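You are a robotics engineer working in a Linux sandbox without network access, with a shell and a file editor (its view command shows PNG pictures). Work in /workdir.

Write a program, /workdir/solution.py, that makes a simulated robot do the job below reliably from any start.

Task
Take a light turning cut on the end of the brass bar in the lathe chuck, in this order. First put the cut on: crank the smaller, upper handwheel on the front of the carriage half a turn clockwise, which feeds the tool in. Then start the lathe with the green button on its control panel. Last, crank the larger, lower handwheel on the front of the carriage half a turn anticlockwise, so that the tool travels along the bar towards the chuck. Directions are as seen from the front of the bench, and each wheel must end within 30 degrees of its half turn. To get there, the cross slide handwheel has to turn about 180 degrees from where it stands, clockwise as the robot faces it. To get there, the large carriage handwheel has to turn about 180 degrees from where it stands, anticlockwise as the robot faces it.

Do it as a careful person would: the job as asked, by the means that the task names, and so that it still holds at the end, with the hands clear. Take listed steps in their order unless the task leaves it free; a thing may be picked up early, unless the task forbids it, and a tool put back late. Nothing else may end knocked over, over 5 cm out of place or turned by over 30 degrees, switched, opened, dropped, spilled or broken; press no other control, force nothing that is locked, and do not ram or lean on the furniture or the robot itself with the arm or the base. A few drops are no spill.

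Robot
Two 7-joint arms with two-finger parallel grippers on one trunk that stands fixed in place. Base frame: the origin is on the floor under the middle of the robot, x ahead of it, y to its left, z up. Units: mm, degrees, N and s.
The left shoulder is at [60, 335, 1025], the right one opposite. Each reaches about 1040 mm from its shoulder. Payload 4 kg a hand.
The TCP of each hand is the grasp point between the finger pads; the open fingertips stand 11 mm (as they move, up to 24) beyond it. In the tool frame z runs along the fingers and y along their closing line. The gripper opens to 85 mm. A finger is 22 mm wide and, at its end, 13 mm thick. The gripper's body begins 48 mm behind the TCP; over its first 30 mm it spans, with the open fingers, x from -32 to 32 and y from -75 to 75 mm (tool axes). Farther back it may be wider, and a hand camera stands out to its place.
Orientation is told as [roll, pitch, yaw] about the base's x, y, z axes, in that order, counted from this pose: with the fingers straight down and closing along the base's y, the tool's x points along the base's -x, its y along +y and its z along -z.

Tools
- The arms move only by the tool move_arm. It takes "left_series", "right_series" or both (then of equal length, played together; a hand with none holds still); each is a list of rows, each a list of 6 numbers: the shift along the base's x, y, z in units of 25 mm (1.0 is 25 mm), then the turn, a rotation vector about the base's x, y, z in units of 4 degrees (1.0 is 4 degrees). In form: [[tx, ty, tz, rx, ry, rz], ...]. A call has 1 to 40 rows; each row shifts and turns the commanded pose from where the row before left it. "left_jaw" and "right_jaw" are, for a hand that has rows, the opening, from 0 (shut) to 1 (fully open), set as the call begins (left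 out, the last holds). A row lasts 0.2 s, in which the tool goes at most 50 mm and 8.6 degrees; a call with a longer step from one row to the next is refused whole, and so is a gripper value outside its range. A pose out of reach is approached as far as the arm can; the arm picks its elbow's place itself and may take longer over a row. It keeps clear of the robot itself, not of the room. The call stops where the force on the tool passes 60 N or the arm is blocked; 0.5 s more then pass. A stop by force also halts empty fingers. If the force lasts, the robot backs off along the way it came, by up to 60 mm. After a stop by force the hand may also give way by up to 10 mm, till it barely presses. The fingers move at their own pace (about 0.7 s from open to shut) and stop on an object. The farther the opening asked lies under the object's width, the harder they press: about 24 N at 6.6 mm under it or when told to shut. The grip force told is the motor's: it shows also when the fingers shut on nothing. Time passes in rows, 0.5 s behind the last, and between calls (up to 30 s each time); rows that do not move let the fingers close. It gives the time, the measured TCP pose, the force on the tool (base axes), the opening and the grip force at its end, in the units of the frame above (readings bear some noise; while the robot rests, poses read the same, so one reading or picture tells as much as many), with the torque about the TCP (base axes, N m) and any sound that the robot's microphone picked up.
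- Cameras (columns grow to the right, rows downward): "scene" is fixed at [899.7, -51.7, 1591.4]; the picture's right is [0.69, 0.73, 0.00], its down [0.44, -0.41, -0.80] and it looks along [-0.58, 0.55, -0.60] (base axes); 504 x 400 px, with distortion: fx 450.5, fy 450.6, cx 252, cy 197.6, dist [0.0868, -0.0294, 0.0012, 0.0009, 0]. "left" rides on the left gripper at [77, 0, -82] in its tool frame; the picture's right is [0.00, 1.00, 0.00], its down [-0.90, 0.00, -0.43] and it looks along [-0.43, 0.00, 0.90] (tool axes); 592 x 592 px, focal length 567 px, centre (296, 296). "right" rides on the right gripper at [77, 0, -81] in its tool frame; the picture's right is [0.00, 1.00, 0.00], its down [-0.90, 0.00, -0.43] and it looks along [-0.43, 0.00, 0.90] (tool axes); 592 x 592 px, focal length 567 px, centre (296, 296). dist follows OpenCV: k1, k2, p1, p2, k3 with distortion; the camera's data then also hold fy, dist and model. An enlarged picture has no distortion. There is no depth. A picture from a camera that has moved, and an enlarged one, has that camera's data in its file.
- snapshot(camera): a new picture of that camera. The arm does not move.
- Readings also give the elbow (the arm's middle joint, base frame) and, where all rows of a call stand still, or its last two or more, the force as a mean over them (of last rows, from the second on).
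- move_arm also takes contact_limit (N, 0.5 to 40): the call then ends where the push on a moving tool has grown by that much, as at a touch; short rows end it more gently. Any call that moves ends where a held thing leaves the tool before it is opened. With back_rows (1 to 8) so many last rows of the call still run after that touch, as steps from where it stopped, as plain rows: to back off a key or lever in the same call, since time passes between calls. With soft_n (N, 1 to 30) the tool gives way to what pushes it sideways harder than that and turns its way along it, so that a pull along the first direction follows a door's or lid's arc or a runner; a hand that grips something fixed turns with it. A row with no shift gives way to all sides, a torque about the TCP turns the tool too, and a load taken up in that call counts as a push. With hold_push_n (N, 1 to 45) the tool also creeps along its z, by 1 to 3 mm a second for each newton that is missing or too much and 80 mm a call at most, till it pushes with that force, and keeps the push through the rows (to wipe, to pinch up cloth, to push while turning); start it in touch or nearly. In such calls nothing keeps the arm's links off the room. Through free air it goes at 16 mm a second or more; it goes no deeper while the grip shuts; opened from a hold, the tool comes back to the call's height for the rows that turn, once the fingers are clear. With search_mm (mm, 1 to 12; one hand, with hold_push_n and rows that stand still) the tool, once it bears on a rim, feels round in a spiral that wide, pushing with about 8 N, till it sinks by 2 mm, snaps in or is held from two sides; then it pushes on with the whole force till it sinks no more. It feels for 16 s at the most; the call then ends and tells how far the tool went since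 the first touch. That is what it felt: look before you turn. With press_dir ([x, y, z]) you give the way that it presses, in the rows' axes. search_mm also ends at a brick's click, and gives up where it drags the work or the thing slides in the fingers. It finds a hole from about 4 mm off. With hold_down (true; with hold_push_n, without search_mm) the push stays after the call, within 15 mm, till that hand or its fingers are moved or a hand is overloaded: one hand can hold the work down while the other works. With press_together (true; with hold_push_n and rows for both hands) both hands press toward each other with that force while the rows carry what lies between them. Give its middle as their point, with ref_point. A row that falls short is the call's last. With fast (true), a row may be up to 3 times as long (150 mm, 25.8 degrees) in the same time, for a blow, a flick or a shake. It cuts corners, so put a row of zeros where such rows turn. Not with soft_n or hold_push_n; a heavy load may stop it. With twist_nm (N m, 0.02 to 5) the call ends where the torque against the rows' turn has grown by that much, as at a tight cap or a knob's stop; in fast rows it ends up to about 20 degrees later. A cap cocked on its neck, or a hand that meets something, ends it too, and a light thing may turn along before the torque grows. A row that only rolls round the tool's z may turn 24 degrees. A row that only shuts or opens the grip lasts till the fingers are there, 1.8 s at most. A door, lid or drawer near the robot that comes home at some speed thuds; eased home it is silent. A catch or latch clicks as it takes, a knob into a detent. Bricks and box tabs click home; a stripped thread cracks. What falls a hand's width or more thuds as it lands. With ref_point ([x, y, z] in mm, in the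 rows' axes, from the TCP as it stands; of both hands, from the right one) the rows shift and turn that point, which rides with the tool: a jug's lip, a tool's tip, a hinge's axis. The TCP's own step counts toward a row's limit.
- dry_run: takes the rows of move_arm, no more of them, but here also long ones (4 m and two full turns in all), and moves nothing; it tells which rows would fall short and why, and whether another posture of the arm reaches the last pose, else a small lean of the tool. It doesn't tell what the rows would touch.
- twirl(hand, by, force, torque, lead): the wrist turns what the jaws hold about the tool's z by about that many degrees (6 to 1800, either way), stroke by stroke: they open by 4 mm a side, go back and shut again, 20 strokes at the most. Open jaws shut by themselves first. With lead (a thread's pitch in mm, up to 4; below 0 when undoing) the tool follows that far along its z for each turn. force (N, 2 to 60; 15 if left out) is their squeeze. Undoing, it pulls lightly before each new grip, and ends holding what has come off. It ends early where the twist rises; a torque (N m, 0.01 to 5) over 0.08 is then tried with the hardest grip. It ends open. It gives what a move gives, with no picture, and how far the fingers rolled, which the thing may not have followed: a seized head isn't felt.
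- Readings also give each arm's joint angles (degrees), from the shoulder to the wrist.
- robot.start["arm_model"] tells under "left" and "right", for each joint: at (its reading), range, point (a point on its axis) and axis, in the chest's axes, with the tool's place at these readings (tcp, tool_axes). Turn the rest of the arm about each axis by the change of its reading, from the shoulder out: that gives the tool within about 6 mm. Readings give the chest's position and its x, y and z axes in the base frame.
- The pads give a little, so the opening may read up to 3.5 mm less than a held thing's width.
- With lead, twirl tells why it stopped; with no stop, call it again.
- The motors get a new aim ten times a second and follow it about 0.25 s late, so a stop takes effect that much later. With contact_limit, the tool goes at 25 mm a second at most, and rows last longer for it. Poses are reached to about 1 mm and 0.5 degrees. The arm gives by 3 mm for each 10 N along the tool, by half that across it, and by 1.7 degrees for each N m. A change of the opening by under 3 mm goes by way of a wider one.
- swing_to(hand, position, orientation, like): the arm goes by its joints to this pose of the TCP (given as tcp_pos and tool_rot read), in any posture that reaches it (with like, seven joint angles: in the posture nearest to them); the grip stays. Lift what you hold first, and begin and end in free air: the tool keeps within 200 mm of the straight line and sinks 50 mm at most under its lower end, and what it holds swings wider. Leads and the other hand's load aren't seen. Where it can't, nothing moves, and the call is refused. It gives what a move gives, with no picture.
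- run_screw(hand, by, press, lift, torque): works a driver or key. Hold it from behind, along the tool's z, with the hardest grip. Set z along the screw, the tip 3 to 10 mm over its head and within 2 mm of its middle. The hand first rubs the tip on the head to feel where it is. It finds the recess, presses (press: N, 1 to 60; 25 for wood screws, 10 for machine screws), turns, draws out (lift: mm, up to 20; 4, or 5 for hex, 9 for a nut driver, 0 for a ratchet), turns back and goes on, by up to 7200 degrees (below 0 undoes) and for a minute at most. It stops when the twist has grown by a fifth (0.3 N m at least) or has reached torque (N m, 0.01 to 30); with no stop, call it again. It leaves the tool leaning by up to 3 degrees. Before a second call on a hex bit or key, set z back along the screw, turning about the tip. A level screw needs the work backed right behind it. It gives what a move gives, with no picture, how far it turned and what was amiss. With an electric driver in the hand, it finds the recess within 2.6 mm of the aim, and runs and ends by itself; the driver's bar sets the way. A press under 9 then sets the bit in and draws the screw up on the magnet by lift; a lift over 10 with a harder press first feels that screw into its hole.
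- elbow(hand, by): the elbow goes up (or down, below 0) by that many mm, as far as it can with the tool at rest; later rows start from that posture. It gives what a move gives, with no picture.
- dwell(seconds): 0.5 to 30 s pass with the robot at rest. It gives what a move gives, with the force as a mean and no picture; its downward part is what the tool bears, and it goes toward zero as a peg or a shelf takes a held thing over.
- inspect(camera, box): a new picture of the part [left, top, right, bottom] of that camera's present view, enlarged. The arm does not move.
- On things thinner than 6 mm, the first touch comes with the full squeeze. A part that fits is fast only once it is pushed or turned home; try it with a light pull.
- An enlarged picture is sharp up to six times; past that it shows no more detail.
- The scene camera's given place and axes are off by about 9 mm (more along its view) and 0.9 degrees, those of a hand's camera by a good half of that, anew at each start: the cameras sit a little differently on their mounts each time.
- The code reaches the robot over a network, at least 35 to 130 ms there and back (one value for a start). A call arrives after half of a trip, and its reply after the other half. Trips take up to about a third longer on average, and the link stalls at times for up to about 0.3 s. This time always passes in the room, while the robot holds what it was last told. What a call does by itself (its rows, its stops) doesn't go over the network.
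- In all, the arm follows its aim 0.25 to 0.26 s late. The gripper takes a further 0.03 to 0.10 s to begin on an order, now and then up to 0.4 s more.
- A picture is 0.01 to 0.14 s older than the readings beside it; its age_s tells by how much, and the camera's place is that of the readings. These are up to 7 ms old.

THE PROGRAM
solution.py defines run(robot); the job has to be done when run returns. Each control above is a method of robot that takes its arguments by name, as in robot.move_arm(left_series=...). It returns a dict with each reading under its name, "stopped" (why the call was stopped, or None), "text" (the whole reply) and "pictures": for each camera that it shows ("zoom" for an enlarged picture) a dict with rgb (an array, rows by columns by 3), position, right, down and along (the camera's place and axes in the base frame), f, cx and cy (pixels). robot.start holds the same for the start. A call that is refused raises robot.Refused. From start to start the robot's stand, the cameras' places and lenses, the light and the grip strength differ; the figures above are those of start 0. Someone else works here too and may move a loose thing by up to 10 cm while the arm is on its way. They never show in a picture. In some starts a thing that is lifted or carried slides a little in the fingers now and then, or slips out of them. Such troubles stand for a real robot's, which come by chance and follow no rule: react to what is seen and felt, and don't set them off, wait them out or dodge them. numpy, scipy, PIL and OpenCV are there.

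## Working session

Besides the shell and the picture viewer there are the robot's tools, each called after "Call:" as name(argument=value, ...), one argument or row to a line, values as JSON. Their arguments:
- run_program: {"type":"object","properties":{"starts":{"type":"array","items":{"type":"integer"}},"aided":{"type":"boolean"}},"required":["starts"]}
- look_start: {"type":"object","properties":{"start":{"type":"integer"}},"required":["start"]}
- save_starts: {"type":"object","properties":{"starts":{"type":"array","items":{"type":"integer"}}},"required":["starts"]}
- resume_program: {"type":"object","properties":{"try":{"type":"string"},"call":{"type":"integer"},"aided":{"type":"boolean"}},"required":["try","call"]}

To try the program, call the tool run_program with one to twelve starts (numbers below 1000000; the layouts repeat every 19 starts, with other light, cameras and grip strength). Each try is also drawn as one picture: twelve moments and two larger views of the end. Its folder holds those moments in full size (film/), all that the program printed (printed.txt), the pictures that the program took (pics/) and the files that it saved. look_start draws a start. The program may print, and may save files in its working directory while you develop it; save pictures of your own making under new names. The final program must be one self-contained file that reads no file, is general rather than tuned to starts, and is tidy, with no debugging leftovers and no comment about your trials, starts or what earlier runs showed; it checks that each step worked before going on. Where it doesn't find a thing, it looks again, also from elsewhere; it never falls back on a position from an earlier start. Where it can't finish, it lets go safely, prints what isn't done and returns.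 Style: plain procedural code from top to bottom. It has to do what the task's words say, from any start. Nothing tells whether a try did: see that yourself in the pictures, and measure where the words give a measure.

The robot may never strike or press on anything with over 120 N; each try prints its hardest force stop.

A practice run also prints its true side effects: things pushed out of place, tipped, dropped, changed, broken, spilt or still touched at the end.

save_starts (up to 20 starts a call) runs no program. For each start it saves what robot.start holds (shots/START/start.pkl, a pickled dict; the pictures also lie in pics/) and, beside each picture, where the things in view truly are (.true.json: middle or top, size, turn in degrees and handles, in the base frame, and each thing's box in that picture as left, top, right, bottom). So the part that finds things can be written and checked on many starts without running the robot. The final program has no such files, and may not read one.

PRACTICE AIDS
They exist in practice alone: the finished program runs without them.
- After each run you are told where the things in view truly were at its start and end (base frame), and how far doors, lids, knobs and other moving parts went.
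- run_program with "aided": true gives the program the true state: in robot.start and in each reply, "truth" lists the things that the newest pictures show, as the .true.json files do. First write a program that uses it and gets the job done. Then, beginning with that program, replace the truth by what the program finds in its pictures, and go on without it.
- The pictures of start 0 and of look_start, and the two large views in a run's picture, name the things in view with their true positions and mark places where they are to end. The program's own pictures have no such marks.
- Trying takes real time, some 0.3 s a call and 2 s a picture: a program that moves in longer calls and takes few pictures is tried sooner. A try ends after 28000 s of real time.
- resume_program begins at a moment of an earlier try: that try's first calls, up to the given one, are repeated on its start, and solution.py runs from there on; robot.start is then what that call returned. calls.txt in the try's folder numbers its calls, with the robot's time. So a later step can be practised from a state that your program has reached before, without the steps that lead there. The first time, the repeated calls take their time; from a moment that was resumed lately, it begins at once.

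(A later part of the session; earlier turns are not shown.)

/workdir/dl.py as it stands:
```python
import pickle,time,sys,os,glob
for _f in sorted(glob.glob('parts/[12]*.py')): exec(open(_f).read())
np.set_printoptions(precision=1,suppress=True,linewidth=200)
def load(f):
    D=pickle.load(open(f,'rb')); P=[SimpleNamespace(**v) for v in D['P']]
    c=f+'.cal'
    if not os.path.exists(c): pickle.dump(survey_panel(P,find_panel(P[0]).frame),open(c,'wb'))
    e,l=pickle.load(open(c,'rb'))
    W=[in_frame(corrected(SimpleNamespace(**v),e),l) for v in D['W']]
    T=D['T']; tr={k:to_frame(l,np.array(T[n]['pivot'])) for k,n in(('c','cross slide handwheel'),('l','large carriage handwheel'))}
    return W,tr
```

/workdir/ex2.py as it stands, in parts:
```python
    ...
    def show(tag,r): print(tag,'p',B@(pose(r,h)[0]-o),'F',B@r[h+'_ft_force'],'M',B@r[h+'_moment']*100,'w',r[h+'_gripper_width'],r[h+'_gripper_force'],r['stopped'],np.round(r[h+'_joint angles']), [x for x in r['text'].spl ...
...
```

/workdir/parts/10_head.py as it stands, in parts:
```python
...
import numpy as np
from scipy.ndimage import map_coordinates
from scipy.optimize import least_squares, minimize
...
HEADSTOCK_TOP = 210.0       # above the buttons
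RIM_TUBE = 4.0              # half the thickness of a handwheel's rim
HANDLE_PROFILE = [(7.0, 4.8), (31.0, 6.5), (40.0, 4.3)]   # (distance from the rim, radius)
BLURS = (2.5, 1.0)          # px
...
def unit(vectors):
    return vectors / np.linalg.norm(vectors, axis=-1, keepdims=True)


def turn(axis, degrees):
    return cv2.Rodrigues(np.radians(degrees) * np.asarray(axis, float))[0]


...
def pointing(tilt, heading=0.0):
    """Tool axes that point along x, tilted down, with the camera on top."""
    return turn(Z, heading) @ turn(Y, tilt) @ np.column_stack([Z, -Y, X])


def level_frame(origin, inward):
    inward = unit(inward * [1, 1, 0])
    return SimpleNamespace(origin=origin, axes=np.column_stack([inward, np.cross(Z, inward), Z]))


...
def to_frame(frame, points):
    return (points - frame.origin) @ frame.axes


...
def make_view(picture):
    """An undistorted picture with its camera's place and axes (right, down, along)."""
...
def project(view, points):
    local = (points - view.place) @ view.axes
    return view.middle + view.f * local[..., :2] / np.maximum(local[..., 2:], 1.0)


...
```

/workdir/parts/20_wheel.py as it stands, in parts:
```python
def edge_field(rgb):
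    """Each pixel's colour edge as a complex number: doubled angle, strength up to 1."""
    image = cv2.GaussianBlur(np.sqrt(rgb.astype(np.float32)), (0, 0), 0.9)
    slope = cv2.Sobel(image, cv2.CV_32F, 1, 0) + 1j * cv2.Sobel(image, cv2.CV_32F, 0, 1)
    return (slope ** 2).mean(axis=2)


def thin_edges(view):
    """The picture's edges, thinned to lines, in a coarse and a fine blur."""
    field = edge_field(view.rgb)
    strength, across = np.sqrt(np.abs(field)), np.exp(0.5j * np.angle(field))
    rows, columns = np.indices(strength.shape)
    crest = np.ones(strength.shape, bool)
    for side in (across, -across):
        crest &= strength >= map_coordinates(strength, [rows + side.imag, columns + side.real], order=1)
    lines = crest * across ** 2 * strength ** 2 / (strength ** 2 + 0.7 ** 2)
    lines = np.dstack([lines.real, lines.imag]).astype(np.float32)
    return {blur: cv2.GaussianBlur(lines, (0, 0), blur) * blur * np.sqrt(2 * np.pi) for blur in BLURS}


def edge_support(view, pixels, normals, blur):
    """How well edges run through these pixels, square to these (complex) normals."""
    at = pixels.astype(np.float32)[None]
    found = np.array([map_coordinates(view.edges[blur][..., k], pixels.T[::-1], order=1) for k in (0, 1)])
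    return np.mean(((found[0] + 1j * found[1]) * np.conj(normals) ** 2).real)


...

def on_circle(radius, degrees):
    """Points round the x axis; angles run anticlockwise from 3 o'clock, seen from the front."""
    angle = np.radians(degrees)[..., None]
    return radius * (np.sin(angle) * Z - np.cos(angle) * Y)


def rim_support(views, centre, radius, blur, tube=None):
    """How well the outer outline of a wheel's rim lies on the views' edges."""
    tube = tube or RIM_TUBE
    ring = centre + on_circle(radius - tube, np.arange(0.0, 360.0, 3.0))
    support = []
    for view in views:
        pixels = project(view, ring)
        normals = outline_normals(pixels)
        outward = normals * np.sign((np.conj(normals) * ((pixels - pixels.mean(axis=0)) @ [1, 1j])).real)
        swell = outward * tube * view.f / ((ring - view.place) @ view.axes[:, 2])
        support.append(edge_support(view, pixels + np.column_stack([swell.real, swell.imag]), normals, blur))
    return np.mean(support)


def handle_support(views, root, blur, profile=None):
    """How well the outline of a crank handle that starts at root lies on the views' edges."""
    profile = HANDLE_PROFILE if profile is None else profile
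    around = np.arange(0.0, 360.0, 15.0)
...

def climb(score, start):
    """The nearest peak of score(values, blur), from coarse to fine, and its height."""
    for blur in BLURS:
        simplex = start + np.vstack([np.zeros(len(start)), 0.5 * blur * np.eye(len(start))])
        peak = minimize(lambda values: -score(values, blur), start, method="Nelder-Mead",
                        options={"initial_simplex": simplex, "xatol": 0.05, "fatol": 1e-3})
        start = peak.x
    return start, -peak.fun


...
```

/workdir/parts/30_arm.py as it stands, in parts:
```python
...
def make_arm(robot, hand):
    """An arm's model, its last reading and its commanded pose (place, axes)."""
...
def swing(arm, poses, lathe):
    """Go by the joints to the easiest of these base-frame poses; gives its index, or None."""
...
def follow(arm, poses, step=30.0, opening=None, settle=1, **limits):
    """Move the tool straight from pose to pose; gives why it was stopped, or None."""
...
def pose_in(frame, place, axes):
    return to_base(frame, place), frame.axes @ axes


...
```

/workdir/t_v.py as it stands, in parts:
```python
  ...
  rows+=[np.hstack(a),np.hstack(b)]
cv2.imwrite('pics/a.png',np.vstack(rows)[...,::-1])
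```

```bash
cd /workdir; python3 - <<'E'
s=open('parts/20_wheel.py').read()
a=s.index('def edge_support('); b=s.index('def climb(')
new='''def on_circle(radius, degrees):
    """Points round the x axis; angles run anticlockwise from 3 o'clock, seen from the front."""
    angle = np.radians(degrees)[..., None]
    return radius * (np.sin(angle) * Z - np.cos(angle) * Y)


def outline_support(views, origin, profile, blur):
    """How well the outline of a turned part, given as (x, radius) rings, lies on the views' edges."""
    ring = on_circle(1.0, np.arange(0.0, 360.0, 7.5))
    skin = np.vstack([origin + x * X + radius * ring for x, radius in profile])
    support = []
    for view in views:
        hull = cv2.convexHull(project(view, skin).astype(np.float32))[:, 0] @ [1, 1j]
        hull = np.append(hull, hull[0])
        run = np.append(0, np.cumsum(np.abs(np.diff(hull))))
        outline = np.interp(np.linspace(0, run[-1], 90, endpoint=False), run, hull)
        along = np.exp(2j * np.angle(np.roll(outline, -1) - np.roll(outline, 1)))
        found = map_coordinates(view.edges[blur], [outline.imag, outline.real], order=1)
        support.append(-np.mean((found * np.conj(along)).real))
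    return np.mean(support)


'''
s=s[:a]+new+s[b:]
s=s.replace('''    lines = np.dstack([lines.real, lines.imag]).astype(np.float32)
    return {blur: cv2.GaussianBlur(lines, (0, 0), blur) * blur * np.sqrt(2 * np.pi) for blur in BLURS}
''','''    return {blur: gaussian_filter(lines, blur) * blur * np.sqrt(2 * np.pi) for blur in BLURS}
''')
open('parts/20_wheel.py','w').write(s)
E
sed -i 's/from scipy.ndimage import map_coordinates/from scipy.ndimage import gaussian_filter, map_coordinates/' parts/10_head.py
cat > t_w.py <<'E'
from dl import *
np.set_printoptions(precision=2)
S=[]
for f in sorted(glob.glob('runs/00[78]*/data.pkl')):
    W,tr=load(f)
    if len(W)<3: continue
    for v in W: v.edges=thin_edges(v)
    S.append((W,tr))
def opt(fn,x0):
    x0=np.array(x0,float)
    r=minimize(lambda v:-fn(v),x0,method='Nelder-Mead',options={'initial_simplex':x0+np.vstack([np.zeros(len(x0)),.6*np.eye(len(x0))]),'xatol':.03,'fatol':1e-4}); return r.x,round(-r.fun,3)
for k,R in(('c',30),('l',40)):
    print(k,'outer',opt(lambda v:np.mean([outline_support(W,tr[k],v.reshape(-1,2),1.0) for W,tr in S]),[-18,R-1.2,-22,R,-26,R-1.2]))
    print(k,'inner',opt(lambda v:np.mean([outline_support(W,tr[k],v.reshape(-1,2),1.0) for W,tr in S]),[-23.5,R-8]))
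    o=on_circle(24,np.array(0.)) if k=='c' else on_circle(34,np.array(90.)); tip=-60 if k=='c' else -66.5
    print(k,'handle',opt(lambda v:np.mean([outline_support(W,tr[k]+o,v.reshape(-1,2),1.0) for W,tr in S]),[-32,4.5,tip+7,6.2,tip+1,4.5,tip,3]))
E
python3 t_w.py
```

```text
c outer (array([-15.64,  27.51, -20.96,  26.3 , -26.67,  28.85]), np.float64(0.431))
c inner (array([-23.69,  22.07]), np.float64(0.472))
c handle (array([-32.88,   4.31, -54.03,   6.11, -59.79,   4.63, -58.54,   3.38]), np.float64(0.481))
l outer (array([-18.17,  38.82, -22.11,  39.54, -26.56,  39.28]), np.float64(0.477))
l inner (array([-23.84,  31.86]), np.float64(0.48))
l handle (array([-33.54,   4.5 , -59.5 ,   6.02, -66.41,   4.32, -65.66,   3.62]), np.float64(0.59))
```

```bash
cd /workdir; python3 - <<'E'
s=open('parts/20_wheel.py').read()
a=s.index('def climb(')
new='''def rim_support(views, centre, radius, blur):
    outside = [(x, radius - inset) for x, inset in RIM_OUTSIDE]
    inside = [(x, radius - inset) for x, inset in RIM_INSIDE]
    return (outline_support(views, centre, outside, blur) + outline_support(views, centre, inside, blur)) / 2


def best_fit(score, starts):
    """The highest peak of score(values, blur) near the most promising starts, and its height."""
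    peaks = []
    for values in sorted(starts, key=lambda start: -score(start, BLURS[0]))[:4]:
        for blur in BLURS:
            simplex = values + np.vstack([np.zeros(len(values)), 0.4 * blur * np.eye(len(values))])
            peak = minimize(lambda trial: -score(trial, blur), values, method="Nelder-Mead",
                            options={"initial_simplex": simplex, "xatol": 0.1, "fatol": 0.003})
            values = peak.x
        peaks.append((values, -peak.fun))
    return max(peaks, key=lambda peak: peak[1])


def find_rings(views, station):
    """Rough centres and radii of upright rings near this place along the bed, best first."""
    cell = 2.0
    left, height = np.meshgrid(station + np.arange(180, -180, -cell), np.arange(170, -90, -cell))
    offset = np.arange(-27, 28) * cell
    spokes = offset[None, :] + 1j * offset[:, None]
    kernels = {}
    for radius in range(24, 50, 3):
        band = np.exp(-0.5 * ((np.abs(spokes) - radius + 4) / 3) ** 2)
        kernels[radius] = np.exp(2j * np.angle(spokes)) * band / band.sum()
    smooth = [cv2.GaussianBlur(view.rgb, (0, 0), 1.0) for view in views]
    score, depth, size = np.zeros((3,) + left.shape)
    for inward in range(-70, 45, 5):
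        plane = np.dstack([np.full(left.shape, inward), left, height])
        flat = [edge_field(cv2.remap(rgb, project(view, plane).astype(np.float32), None, cv2.INTER_LINEAR))
                for view, rgb in zip(views, smooth)]
        field = np.mean([edges / (np.abs(edges) + 0.5) for edges in flat], axis=0)
        for radius, kernel in kernels.items():
            match = cv2.filter2D(field.real, -1, kernel.real) + cv2.filter2D(field.imag, -1, kernel.imag)
            better = match > score
            score[better], depth[better], size[better] = match[better], inward, radius
    peaks = np.argwhere((score == cv2.dilate(score, np.ones((25, 25)))) & (score > 0.3)) #DEV 0.45
    print([round(score[tuple(k)], 2).item() for k in sorted(peaks, key=lambda k: -score[tuple(k)])[:4]]) #DEV
    return [(np.array([depth[at], left[at], height[at]]), size[at])
            for at in sorted(map(tuple, peaks), key=lambda at: -score[at])]


def measure_wheel(views, centre, radius):
    """A handwheel's rim and crank handle, fitted near this centre; None if they do not show."""
    sight = np.mean([unit(centre - view.place) for view in views], axis=0)
    starts = [np.append(centre + deeper * sight + left * Y + up * Z, radius + wider) for deeper, left, up, wider
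              in product((-5, 0, 5), (-1.5, 0, 1.5), (-2, 0, 2), (-2, 0, 2))]
    rim, rim_score = best_fit(lambda trial, blur: rim_support(views, trial[:3], trial[3], blur), starts)
    centre, radius = rim[:3], rim[3]
    starts = [centre - length * X + on_circle(radius - HANDLE_INSET, angle)
              for length, angle in product((35, 39, 43, 47), np.arange(0.0, 360.0, 3.0))]
    tip, handle_score = best_fit(lambda trial, blur: outline_support(views, trial, HANDLE_PROFILE, blur), starts)
    _, left, up = tip - centre
    wheel = SimpleNamespace(centre=centre, radius=radius, tip=tip, angle=np.degrees(np.arctan2(up, -left)))
    print("wheel", centre, round(radius, 1), "tip", tip - centre, "angle %.1f scores %.2f %.2f" % (wheel.angle, rim_score, handle_score)) #DEV
    if min(rim_score, handle_score) < 0.3 or abs(np.hypot(left, up) + HANDLE_INSET - radius) > 3:
        return None
    return wheel


'''
open('parts/20_wheel.py','w').write(s[:a]+new)
s=open('parts/10_head.py').read()
a=s.index('RIM_TUBE'); b=s.index('BLURS')
s=s[:a]+'''RIM_OUTSIDE = [(-4.3, 0.7), (0.0, 0.0), (4.3, 0.9)]     # (x, inset from a wheel's radius)
RIM_INSIDE = [(-1.5, 7.8)]
HANDLE_INSET = 5.7          # of a crank handle from its wheel's edge
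HANDLE_PROFILE = [(0.0, 4.0), (6.5, 6.1), (29.0, 4.5)]  # (x from its tip, radius)

'''+s[b:]
open('parts/10_head.py','w').write(s)
E
cat > t_w.py <<'E'
from dl import *
np.set_printoptions(precision=2)
for f in sorted(glob.glob('runs/00[78]*/data.pkl')):
    W,tr=load(f)
    if len(W)<3: continue
    for v in W: v.edges=thin_edges(v)
    t=time.time(); C=find_rings(W[:2],-345); print(f,'%.1fs'%(time.time()-t),C[:2])
    for k,(c,r) in zip('lc',sorted(C[:2],key=lambda c:c[0][2])):
        t=time.time(); w=measure_wheel(W,c,r); print('   ERR',k,w.centre-tr[k],'%.1fs'%(time.time()-t))
E
python3 t_w.py
```

```text
[0.69, 0.61, 0.39, 0.37]
runs/007_start0/data.pkl 4.5s [(array([  -5., -337.,  -16.]), np.float64(39.0)), (array([ -35., -349.,   64.]), np.float64(27.0))]
wheel [  -3.77 -336.08  -14.77] 39.4 tip [-44.21   0.23  33.97] angle 90.4 scores 0.63 0.72
   ERR l [-21.97   0.05   0.07] 2.5s
wheel [ -37.54 -348.55   64.4 ] 29.5 tip [-38.28 -23.71   0.22] angle 0.5 scores 0.58 0.65
   ERR c [-21.04   0.89  -0.76] 2.8s
[0.68, 0.61, 0.35, 0.34]
runs/007_start1/data.pkl 4.4s [(array([   0., -339.,  -16.]), np.float64(39.0)), (array([ -35., -351.,   66.]), np.float64(27.0))]
wheel [  -3.08 -336.99  -14.15] 39.7 tip [-44.6   -0.07  34.62] angle 89.9 scores 0.56 0.62
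   ERR l [-23.1   -0.32  -0.47] 2.3s
wheel [ -35.95 -350.28   65.26] 29.8 tip [-38.68 -23.97   0.04] angle 0.1 scores 0.52 0.67
   ERR c [-22.    -0.55  -1.06] 2.1s
[0.68, 0.59, 0.36, 0.34]
runs/008_start0/data.pkl 4.6s [(array([   0., -339.,  -16.]), np.float64(39.0)), (array([ -40., -349.,   68.]), np.float64(27.0))]
wheel [  -3.19 -337.15  -14.4 ] 39.9 tip [-44.65   0.16  34.11] angle 90.3 scores 0.60 0.65
   ERR l [-21.51   0.08  -0.52] 2.7s
wheel [ -37.4  -350.03   65.93] 29.9 tip [-38.9  -24.07  -0.  ] angle -0.0 scores 0.64 0.73
   ERR c [-21.04   0.54  -0.19] 2.9s
[0.69, 0.65, 0.35, 0.33]
runs/008_start35/data.pkl 4.1s [(array([  -5., -337.,  -12.]), np.float64(36.0)), (array([ -35., -349.,   66.]), np.float64(27.0))]
wheel [  -3.49 -336.79  -14.2 ] 39.9 tip [-44.56   0.36  34.08] angle 90.6 scores 0.58 0.61
   ERR l [-22.56  -0.56  -0.51] 3.5s
wheel [ -37.58 -349.22   66.03] 29.8 tip [-39.02 -24.02   0.5 ] angle 1.2 scores 0.56 0.66
   ERR c [-22.64  -0.03  -0.28] 3.2s
[0.67, 0.64, 0.38, 0.34]
runs/008_start42/data.pkl 5.1s [(array([  -5., -339.,  -16.]), np.float64(39.0)), (array([ -35., -349.,   66.]), np.float64(27.0))]
wheel [  -3.42 -337.04  -13.88] 39.8 tip [-44.2    0.26  34.07] angle 90.4 scores 0.57 0.59
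   ERR l [-22.27  -0.78  -0.12] 3.0s
wheel [ -37.18 -349.5    66.15] 29.8 tip [-39.65 -23.96   0.47] angle 1.1 scores 0.54 0.59
   ERR c [-22.02  -0.27  -0.08] 3.1s
```

```bash
cd /workdir; cat > ex4.py <<'E'
def run(robot):
    np.set_printoptions(precision=1,suppress=True,linewidth=200)
    T={t['name']:t for t in robot.start['truth']}
    g=T['green start button']
    lathe=level_frame(np.array(g['handles'][0]),np.array(g['axis']))
    arm,idle=make_arm(robot,'left'),make_arm(robot,'right')
    follow(idle,[(np.array([300,-420,idle.place[2]]),idle.axes)])
    sc=make_view(robot.start['pictures']['scene'])
    p=np.array([-140,-340,80.])
    d=unit(to_frame(lathe,sc.place)-p); roll=np.degrees(np.arctan2(d[2],-d[1]))
    swing(arm,[pose_in(lathe,p,pointing(0))],lathe)
    for r in (-roll,90-roll):
        follow(arm,[pose_in(lathe,p,turn(X,r)@pointing(0))],opening=13)
        c=project(sc,arm.place-80*arm.axes[:,2])
        z=robot.inspect(camera='scene',box=[int(c[0]-95),int(c[1]-85),int(c[0]+75),int(c[1]+85)])
        v=make_view(z['pictures']['zoom']); im=v.rgb.copy()
        print(v.f,im.shape)
        for q,col in (([0,0,0],(255,0,0)),([77,0,-82],(0,255,0)),([0,0,-48],(255,255,0)),([0,0,-100],(255,255,0)),([0,0,24],(0,255,255)),([0,60,-63],(255,0,255)),([0,-60,-63],(255,0,255))):
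            cv2.circle(im,tuple(project(v,arm.place+arm.axes@q).astype(int).tolist()),3,col,-1)
        cv2.imwrite('hand%d.png'%(r>0),im[...,::-1])
E
cat parts/10_head.py parts/15_cal.py parts/30_arm.py ex4.py > solution.py
cat > t_tray.py <<'E'
from dl import *
W,tr=load('runs/008_start35/data.pkl')
rows=[]
for v in (W[0],W[2],W[3]):
    x,y=np.meshgrid(np.arange(-130,30,.5),np.arange(-200,-400,-.5),indexing='ij')
    t=[]
    for z in (-70,-60):
        p=project(v,np.dstack([x,y,z+0*x])).astype(np.float32); im=cv2.remap(v.rgb,p,None,cv2.INTER_LINEAR)
        for xx in range(-120,30,10): cv2.putText(im,str(xx),(12,int((xx+130)*2)+4),0,.35,(255,255,0)); cv2.line(im,(0,int((xx+130)*2)),(10,int((xx+130)*2)),(255,255,0))
        t.append(im)
    rows.append(np.hstack(t)); print(v.place)
cv2.imwrite('pics/a.png',cv2.resize(np.vstack(rows),None,fx=1.5,fy=1.5)[...,::-1])
E
python3 t_tray.py
```

```text
[-333.3 -348.6  173.9]
[-207.6 -317.   213.8]
[-203.9 -395.5  212.2]
```

Call:
run_program(
  starts=[2],
  aided=true,
)

```text
start 2: the program ran to its end; ended at 29 s after 6 calls; force stops 0; side effects: none; picture: runs/009_start2/film.png
truly, at the start (base frame, mm): cross slide handwheel middle [732.0, -104.0, 998.0], turned to 0.0 degrees (shut 0.0, open 360.0); green start button middle [774.0, 248.0, 932.0], slid to -0.0 (shut 0.0, open 5.0); large carriage handwheel middle [766.0, -89.0, 920.0], turned to 90.0 degrees (shut 0.0, open 360.0); stepped brass bar middle [910.0, 23.0, 1052.0], turned 0.0 degrees
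truly, at the end (base frame, mm): cross slide handwheel middle [732.0, -104.0, 998.0], turned to 0.0 degrees (shut 0.0, open 360.0); green start button middle [774.0, 248.0, 932.0], slid to -0.0 (shut 0.0, open 5.0); large carriage handwheel middle [766.0, -89.0, 920.0], turned to 90.0 degrees (shut 0.0, open 360.0); stepped brass bar middle [910.0, 23.0, 1052.0], turned 0.0 degrees; feed lever middle [769.0, -176.0, 930.0], turned to 0.0 degrees (shut 0.0, open 50.0); tool post lever middle [823.0, -80.0, 1101.0], turned to 0.0 degrees (shut 0.0, open 90.0); top slide middle [847.0, -98.0, 1038.0], slid to -0.0 (shut -8.0, open 30.0); cross slide middle [860.0, -106.0, 1004.0], slid to 0.0 (shut -20.0, open 12.0); swarf-covered tool holder middle [860.0, -37.0, 1073.0], turned -90.0 degrees; small top slide handwheel middle [846.0, -209.0, 1033.0], turned to 0.0 degrees (shut 0.0, open 360.0); lathe carriage middle [889.0, -116.0, 967.0], slid to 5.0 (shut -24.0, open 130.0); chuck jaw middle [888.0, 25.0, 1046.0], slid to 0.0 (shut -1.0, open 9.0); direction switch middle [772.0, 165.0, 985.0], turned to 45.0 degrees (shut -45.0, open 45.0); red stop button middle [773.0, 168.0, 932.0], slid to -0.0 (shut 0.0, open 5.0); chuck jaw middle [915.0, 25.0, 1074.0], slid to -0.0 (shut -1.0, open 9.0); chuck jaw middle [926.0, 25.0, 1036.0], slid to 0.0 (shut -1.0, open 9.0)
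truly, parts that move: cross slide handwheel turns from 0 (shut) to 360 (open) degrees: 0 at the start, 0 to 0 on the way, 0 at the end; green start button slides from 0 (shut) to 5 (open) mm: -0 at the start, -0 to -0 on the way, -0 at the end; large carriage handwheel turns from 0 (shut) to 360 (open) degrees: 90 at the start, 90 to 90 on the way, 90 at the end; feed lever turns from 0 (shut) to 50 (open) degrees: 0 at the start, 0 to 0 on the way, 0 at the end; tool post lever turns from 0 (shut) to 90 (open) degrees: 0 at the start, 0 to 0 on the way, 0 at the end; top slide slides from -8 (shut) to 30 (open) mm: -0 at the start, -0 to -0 on the way, -0 at the end; cross slide slides from -20 (shut) to 12 (open) mm: 0 at the start, 0 to 0 on the way, 0 at the end; small top slide handwheel turns from 0 (shut) to 360 (open) degrees: 0 at the start, 0 to 0 on the way, 0 at the end
swing 23 0 [ -92.  -65. -129.   96.  -80.  -39.   14.] [ -92.  -67. -123.   96.  -78.  -33.   10.] 1.34
1250.7 (396, 504, 3)
1250.7 (396, 504, 3)
```

View /workdir/pics/a.png

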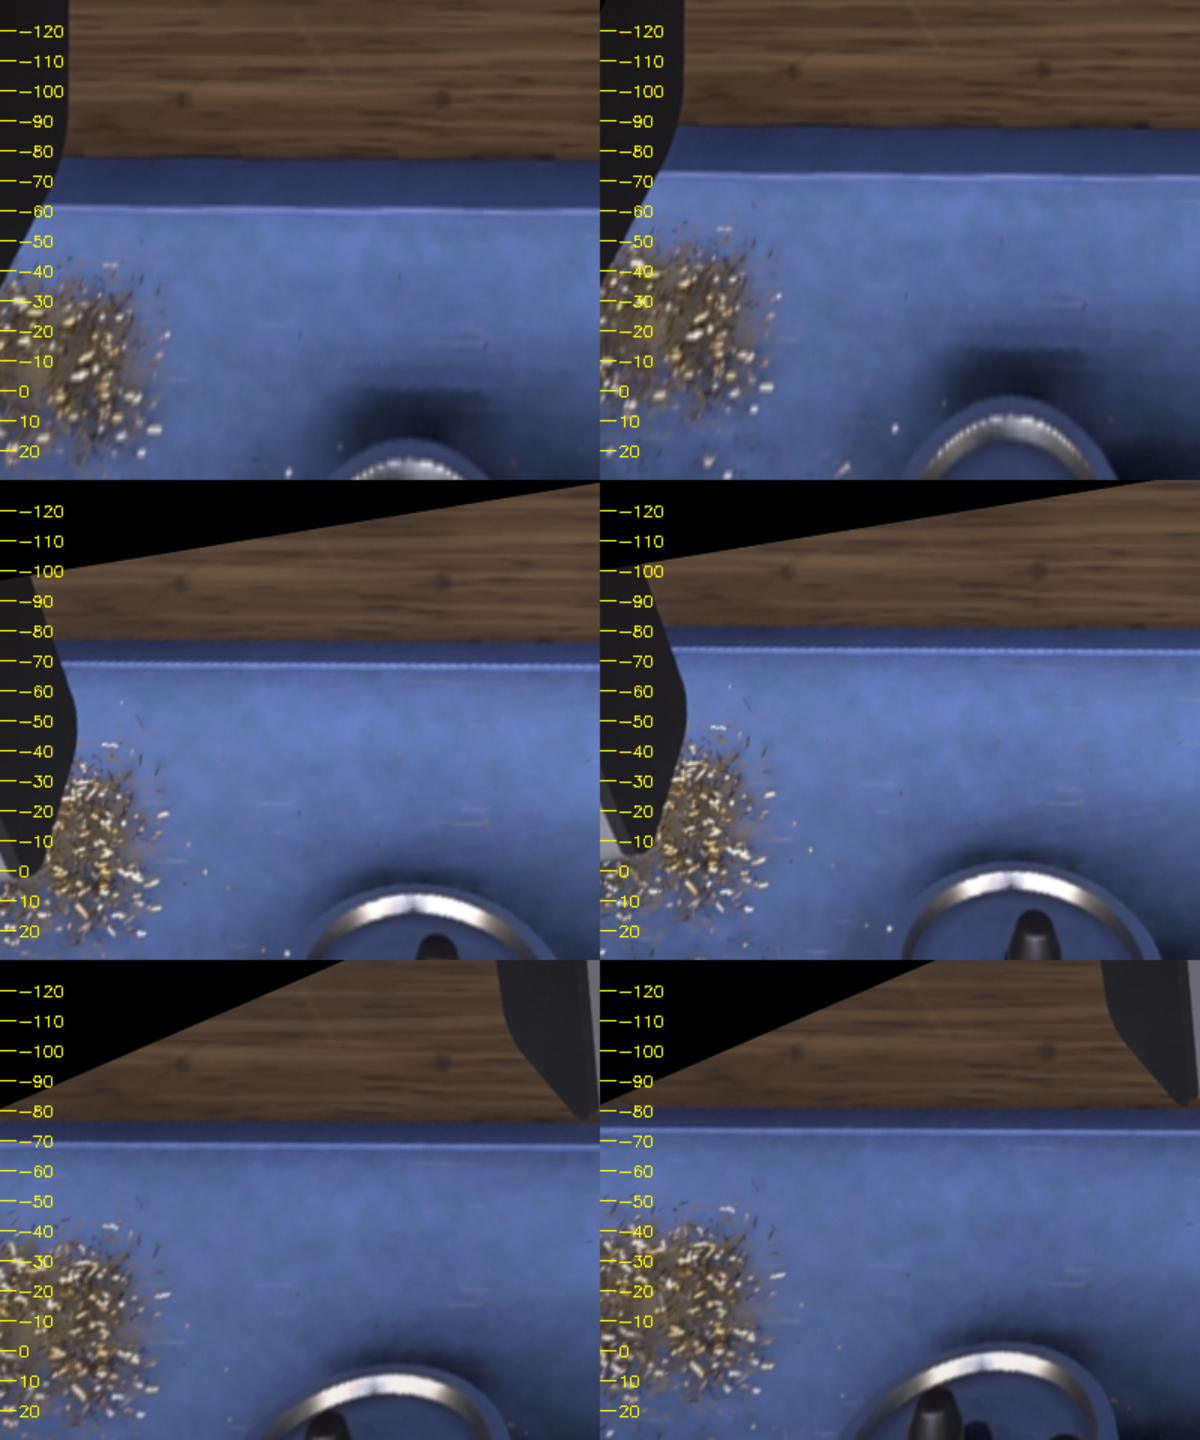

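```bash
cd /workdir && ls && ls parts runs && cat parts/10_head.py
```

```text
devlib.py
dl.py
ex1.py
ex2.py
ex3.py
ex4.py
kin.py
meas.py
mk.sh
mont.py
parts
pics
runs
shots
solution.py
start0
t_cal.py
t_ik.py
t_panel.py
t_rect.py
t_tray.py
t_v.py
t_w.py
tab.py
tab2.py
parts:
10_head.py
15_cal.py
20_wheel.py
30_arm.py

runs:
002_start1
003_start1
004_start1
007_start0
007_start1
007_start2
008_start0
008_start35
008_start42
009_start2
"""Take a light turning cut: put the cut on, start the lathe, feed the carriage.

The hand camera is calibrated on the control panel, which also gives the lathe's
frame: x into the lathe, y to the left as seen from the front, z up, with its
origin on the face of the green button. Units are mm, degrees and N.
"""
from itertools import combinations, product
from types import SimpleNamespace

import cv2
import numpy as np
from scipy.ndimage import gaussian_filter, map_coordinates
from scipy.optimize import least_squares, minimize
from scipy.spatial.transform import Rotation

X, Y, Z = np.eye(3)
FINGERS_DOWN = np.diag([-1.0, 1.0, -1.0])
STILL = [0.0] * 6

# The gripper.
FULL_OPENING = 85.0
FINGERTIP = 24.0            # shut fingertips beyond the TCP
FINGER_HALF_WIDTH = 11.0

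# The build of the lathe.
BUTTON_SPACING = 80.0       # the red button is this far to the right of the green one
GREEN_SIZE, RED_SIZE = 17.0, 22.0
BUTTON_TRAVEL = 5.0
BUTTON_BODY = 7.0           # from the face of a button to the middle of what is seen of it
DISPLAY = np.array([15.0, -41.0, 114.0])    # the speed display, from the green button
CRANK_REACH = 80.0          # the cranks stand out at most this far in front of the buttons
HEADSTOCK_TOP = 210.0       # above the buttons
RIM_OUTSIDE = [(-4.3, 0.7), (0.0, 0.0), (4.3, 0.9)]     # (x, inset from a wheel's radius)
RIM_INSIDE = [(-1.5, 7.8)]
HANDLE_INSET = 5.7          # of a crank handle from its wheel's edge
HANDLE_PROFILE = [(0.0, 4.0), (6.5, 6.1), (29.0, 4.5)]  # (x from its tip, radius)

BLURS = (2.5, 1.0)          # px


# ---------------------------------------------------------------- geometry

def unit(vectors):
    return vectors / np.linalg.norm(vectors, axis=-1, keepdims=True)


def turn(axis, degrees):
    return cv2.Rodrigues(np.radians(degrees) * np.asarray(axis, float))[0]


def rotation_vector(matrix):
    return Rotation.from_matrix(matrix).as_rotvec(degrees=True)


def wrapped(degrees):
    return (degrees + 180.0) % 360.0 - 180.0


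def pointing(tilt, heading=0.0):
    """Tool axes that point along x, tilted down, with the camera on top."""
    return turn(Z, heading) @ turn(Y, tilt) @ np.column_stack([Z, -Y, X])


def level_frame(origin, inward):
    inward = unit(inward * [1, 1, 0])
    return SimpleNamespace(origin=origin, axes=np.column_stack([inward, np.cross(Z, inward), Z]))


def to_base(frame, points):
    return points @ frame.axes.T + frame.origin


def to_frame(frame, points):
    return (points - frame.origin) @ frame.axes


# ---------------------------------------------------------------- pictures

def make_view(picture):
    """An undistorted picture with its camera's place and axes (right, down, along)."""
    rgb = np.ascontiguousarray(picture["rgb"], np.uint8)
    f, cx, cy = picture["f"], picture["cx"], picture["cy"]
    if picture.get("dist") is not None:
        lens = np.array([[f, 0, cx], [0, picture.get("fy", f), cy], [0, 0, 1]])
        ideal = np.array([[f, 0, cx], [0, f, cy], [0, 0, 1]])
        rgb = cv2.undistort(rgb, lens, np.asarray(picture["dist"], float), None, ideal)
    axes = np.column_stack([picture["right"], picture["down"], picture["along"]])
    return SimpleNamespace(rgb=rgb, f=f, middle=np.array([cx, cy]) - 0.5,
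                           place=np.array(picture["position"], float),
                           axes=Rotation.from_matrix(axes).as_matrix())


def corrected(view, mount_error):
    """The view with its camera shifted and turned by six numbers in its own axes."""
    return SimpleNamespace(**{**vars(view), "place": view.place + view.axes @ mount_error[:3],
                              "axes": view.axes @ turn(mount_error[3:], 1.0)})


def in_frame(view, frame):
    return SimpleNamespace(**{**vars(view), "place": to_frame(frame, view.place),
                              "axes": frame.axes.T @ view.axes})


def project(view, points):
    local = (points - view.place) @ view.axes
    return view.middle + view.f * local[..., :2] / np.maximum(local[..., 2:], 1.0)


def rays(view, pixels):
    flat = (pixels - view.middle) / view.f
    return unit(np.concatenate([flat, np.ones_like(flat[..., :1])], axis=-1) @ view.axes.T)


def triangulate(views, pixels):
    """The points nearest to the rays through each view's pixels."""
    total, right_side = 0.0, 0.0
    for view, pixel in zip(views, pixels):
        ray = rays(view, pixel)
        across = np.eye(3) - ray[..., :, None] * ray[..., None, :]
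        total, right_side = total + across, right_side + across @ view.place
    return np.linalg.solve(total + 1e-9 * np.eye(3), right_side[..., None])[..., 0]


def colour_mask(view, channel, purity):
    """Where one colour channel outweighs both others by that share of itself."""
    rgb = view.rgb.astype(float)
    lead = rgb[..., channel] - np.delete(rgb, channel, axis=2).max(axis=2)
    return (lead > purity * rgb[..., channel]) & (lead > 70 * purity)


def blobs(mask):
    """Middle pixel and diameter of each compact patch."""
    count, _, stats, middles = cv2.connectedComponentsWithStats(mask.astype(np.uint8))
    return [(middles[k], 2 * np.sqrt(stats[k, 4] / np.pi)) for k in range(1, count)
            if stats[k, 4] >= max(5, 0.25 * stats[k, 2:4].max() ** 2)]


def find_panel(view):
    """A green button, level with a red one and below a red display, gives a rough frame."""
    red_mask = colour_mask(view, 0, 0.5)
    red_pixels = np.argwhere(red_mask)[:, ::-1]
    best = None
    for (green, green_size), (red, red_size) in product(blobs(colour_mask(view, 1, 0.25)),
                                                        blobs(red_mask)):
        sight = rays(view, np.array([green, red]))
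        if sight[:, 2].max() > -0.1:
            continue
        offsets = sight / -sight[:, 2:]
        offsets *= BUTTON_SPACING / max(np.linalg.norm(offsets[1] - offsets[0]), 1e-6)
        frame = level_frame(view.place + offsets[0], np.cross(Z, offsets[1] - offsets[0]))
        scale = offsets @ view.axes[:, 2] / view.f
        misfit = np.abs(np.log(scale * [green_size / GREEN_SIZE, red_size / RED_SIZE]))
        display = project(view, to_base(frame, DISPLAY))
        gap = np.linalg.norm(red_pixels - display, axis=1).min() * scale[0]
        facing = offsets[0] @ frame.axes[:, 0] > 0
        if facing and misfit[0] < 0.9 and misfit[1] < 0.4 and gap < 20:
            cost = misfit.sum() + gap / 20
            if best is None or cost < best.cost:
                best = SimpleNamespace(cost=cost, frame=frame, green=green, red=red)
    return best
```

```bash
cd /workdir && cat parts/15_cal.py parts/20_wheel.py
```

```text
def matched_features(views):
    """For each pair of views, the pixels of the features that both show."""
    sift = cv2.SIFT_create(contrastThreshold=0.02, enable_precise_upscale=True)
    found = [sift.detectAndCompute(cv2.cvtColor(view.rgb, cv2.COLOR_RGB2GRAY), None) for view in views]
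    pairs = []
    for i, j in combinations(range(len(views)), 2):
        if min(len(found[i][0]), len(found[j][0])) < 2:
            continue
        pixels = np.array([[found[i][0][best.queryIdx].pt, found[j][0][best.trainIdx].pt]
                           for best, second in cv2.BFMatcher().knnMatch(found[i][1], found[j][1], k=2)
                           if best.distance < 0.8 * second.distance]).reshape(-1, 2, 2)
        moved = np.linalg.norm(pixels[:, 0] - pixels[:, 1], axis=1) > 3     # not the fingers
        pairs.append((i, j, np.unique(pixels[moved], axis=0)))
    return pairs


def ray_gaps(first, second, pixels):
    """By how many pixels the rays of matched features miss each other."""
    a, b = rays(first, pixels[:, 0]), rays(second, pixels[:, 1])
    base = second.place - first.place
    slope = np.hypot(np.linalg.norm(np.cross(base, a), axis=1), np.linalg.norm(np.cross(base, b), axis=1))
    return first.f * (np.cross(a, b) @ base) / slope


def calibrate(views):
    """The camera's mount error that makes the views agree, and the points they agree on."""
    pairs = matched_features(views)

    def gaps(error):
        fixed = [corrected(view, error) for view in views]
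        return np.concatenate([ray_gaps(fixed[i], fixed[j], pixels) for i, j, pixels in pairs]
                              + [0.1 * error / [4, 4, 4, 0.5, 0.5, 0.5]])

    error = np.zeros(6)
    for tolerance in (8.0, 2.0, 0.6, 0.3):
        error = least_squares(gaps, error, loss="cauchy", f_scale=tolerance, x_scale="jac").x
    fixed = [corrected(view, error) for view in views]
    points = [np.empty((0, 3))]
    for i, j, pixels in pairs:
        good = pixels[np.abs(ray_gaps(fixed[i], fixed[j], pixels)) < 0.7]
        points.append(triangulate([fixed[i], fixed[j]], [good[:, 0], good[:, 1]]))
    return error, np.vstack(points)


def survey_panel(views, rough):
    """The camera's mount error and the lathe's frame, or None if the views do not settle them."""
    if len(views) < 3:
        return None
    error, points = calibrate(views)
    inward, left, height = to_frame(rough, points).T
    near = (np.abs(inward - DISPLAY[0]) < 30) & (np.abs(left - DISPLAY[1]) < 75) & (np.abs(height - 70) < 90)
    seen = [(view, find_panel(view)) for view in (corrected(view, error) for view in views)]
    seen = [(view, panel.green) for view, panel in seen if panel is not None]
    if near.sum() < 60 or len(seen) < 3:
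        return None
    plane = np.array([np.median(inward[near]), 0.0])
    for tolerance in (3.0, 0.5):
        fit = least_squares(lambda p: p[0] + p[1] * left[near] - inward[near], plane,
                            loss="cauchy", f_scale=tolerance)
        plane = fit.x
    normal = rough.axes @ unit(X - plane[1] * Y)
    button = triangulate(*zip(*seen))
    spread = max(np.linalg.norm(project(view, button) - pixel) for view, pixel in seen)
    print("panel", error, near.sum(), np.sum(np.abs(fit.fun) < 1), round(spread, 1), "proud %.1f" % (plane[0] + to_frame(rough, button) @ (plane[1] * Y - X))) #DEV
    if np.sum(np.abs(fit.fun) < 1.0) < 50 or spread > 6:
        return None
    return error, level_frame(button - BUTTON_BODY * normal, normal)


def edge_field(rgb):
    """Each pixel's colour edge as a complex number: doubled angle, strength up to 1."""
    image = cv2.GaussianBlur(np.sqrt(rgb.astype(np.float32)), (0, 0), 0.9)
    slope = cv2.Sobel(image, cv2.CV_32F, 1, 0) + 1j * cv2.Sobel(image, cv2.CV_32F, 0, 1)
    return (slope ** 2).mean(axis=2)


def thin_edges(view):
    """The picture's edges, thinned to lines, in a coarse and a fine blur."""
    field = edge_field(view.rgb)
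    strength, across = np.sqrt(np.abs(field)), np.exp(0.5j * np.angle(field))
    rows, columns = np.indices(strength.shape)
    crest = np.ones(strength.shape, bool)
    for side in (across, -across):
        crest &= strength >= map_coordinates(strength, [rows + side.imag, columns + side.real], order=1)
    lines = crest * across ** 2 * strength ** 2 / (strength ** 2 + 0.7 ** 2)
    return {blur: gaussian_filter(lines, blur) * blur * np.sqrt(2 * np.pi) for blur in BLURS}


def on_circle(radius, degrees):
    """Points round the x axis; angles run anticlockwise from 3 o'clock, seen from the front."""
    angle = np.radians(degrees)[..., None]
    return radius * (np.sin(angle) * Z - np.cos(angle) * Y)


def outline_support(views, origin, profile, blur):
    """How well the outline of a turned part, given as (x, radius) rings, lies on the views' edges."""
    ring = on_circle(1.0, np.arange(0.0, 360.0, 7.5))
    skin = np.vstack([origin + x * X + radius * ring for x, radius in profile])
    support = []
    for view in views:
        hull = cv2.convexHull(project(view, skin).astype(np.float32))[:, 0] @ [1, 1j]
        hull = np.append(hull, hull[0])
        run = np.append(0, np.cumsum(np.abs(np.diff(hull))))
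        outline = np.interp(np.linspace(0, run[-1], 90, endpoint=False), run, hull)
        along = np.exp(2j * np.angle(np.roll(outline, -1) - np.roll(outline, 1)))
        found = map_coordinates(view.edges[blur], [outline.imag, outline.real], order=1)
        support.append(-np.mean((found * np.conj(along)).real))
    return np.mean(support)


def rim_support(views, centre, radius, blur):
    outside = [(x, radius - inset) for x, inset in RIM_OUTSIDE]
    inside = [(x, radius - inset) for x, inset in RIM_INSIDE]
    return (outline_support(views, centre, outside, blur) + outline_support(views, centre, inside, blur)) / 2


def best_fit(score, starts):
    """The highest peak of score(values, blur) near the most promising starts, and its height."""
    peaks = []
    for values in sorted(starts, key=lambda start: -score(start, BLURS[0]))[:4]:
        for blur in BLURS:
            simplex = values + np.vstack([np.zeros(len(values)), 0.4 * blur * np.eye(len(values))])
            peak = minimize(lambda trial: -score(trial, blur), values, method="Nelder-Mead",
                            options={"initial_simplex": simplex, "xatol": 0.1, "fatol": 0.003})
            values = peak.x
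        peaks.append((values, -peak.fun))
    return max(peaks, key=lambda peak: peak[1])


def find_rings(views, station):
    """Rough centres and radii of upright rings near this place along the bed, best first."""
    cell = 2.0
    left, height = np.meshgrid(station + np.arange(180, -180, -cell), np.arange(170, -90, -cell))
    offset = np.arange(-27, 28) * cell
    spokes = offset[None, :] + 1j * offset[:, None]
    kernels = {}
    for radius in range(24, 50, 3):
        band = np.exp(-0.5 * ((np.abs(spokes) - radius + 4) / 3) ** 2)
        kernels[radius] = np.exp(2j * np.angle(spokes)) * band / band.sum()
    smooth = [cv2.GaussianBlur(view.rgb, (0, 0), 1.0) for view in views]
    score, depth, size = np.zeros((3,) + left.shape)
    for inward in range(-70, 45, 5):
        plane = np.dstack([np.full(left.shape, inward), left, height])
        flat = [edge_field(cv2.remap(rgb, project(view, plane).astype(np.float32), None, cv2.INTER_LINEAR))
                for view, rgb in zip(views, smooth)]
        field = np.mean([edges / (np.abs(edges) + 0.5) for edges in flat], axis=0)
        for radius, kernel in kernels.items():
            match = cv2.filter2D(field.real, -1, kernel.real) + cv2.filter2D(field.imag, -1, kernel.imag)
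            better = match > score
            score[better], depth[better], size[better] = match[better], inward, radius
    peaks = np.argwhere((score == cv2.dilate(score, np.ones((25, 25)))) & (score > 0.3)) #DEV 0.45
    print([round(score[tuple(k)], 2).item() for k in sorted(peaks, key=lambda k: -score[tuple(k)])[:4]]) #DEV
    return [(np.array([depth[at], left[at], height[at]]), size[at])
            for at in sorted(map(tuple, peaks), key=lambda at: -score[at])]


def measure_wheel(views, centre, radius):
    """A handwheel's rim and crank handle, fitted near this centre; None if they do not show."""
    sight = np.mean([unit(centre - view.place) for view in views], axis=0)
    starts = [np.append(centre + deeper * sight + left * Y + up * Z, radius + wider) for deeper, left, up, wider
              in product((-5, 0, 5), (-1.5, 0, 1.5), (-2, 0, 2), (-2, 0, 2))]
    rim, rim_score = best_fit(lambda trial, blur: rim_support(views, trial[:3], trial[3], blur), starts)
    centre, radius = rim[:3], rim[3]
    starts = [centre - length * X + on_circle(radius - HANDLE_INSET, angle)
              for length, angle in product((35, 39, 43, 47), np.arange(0.0, 360.0, 3.0))]
    tip, handle_score = best_fit(lambda trial, blur: outline_support(views, trial, HANDLE_PROFILE, blur), starts)
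    _, left, up = tip - centre
    wheel = SimpleNamespace(centre=centre, radius=radius, tip=tip, angle=np.degrees(np.arctan2(up, -left)))
    print("wheel", centre, round(radius, 1), "tip", tip - centre, "angle %.1f scores %.2f %.2f" % (wheel.angle, rim_score, handle_score)) #DEV
    if min(rim_score, handle_score) < 0.3 or abs(np.hypot(left, up) + HANDLE_INSET - radius) > 3:
        return None
    return wheel
```

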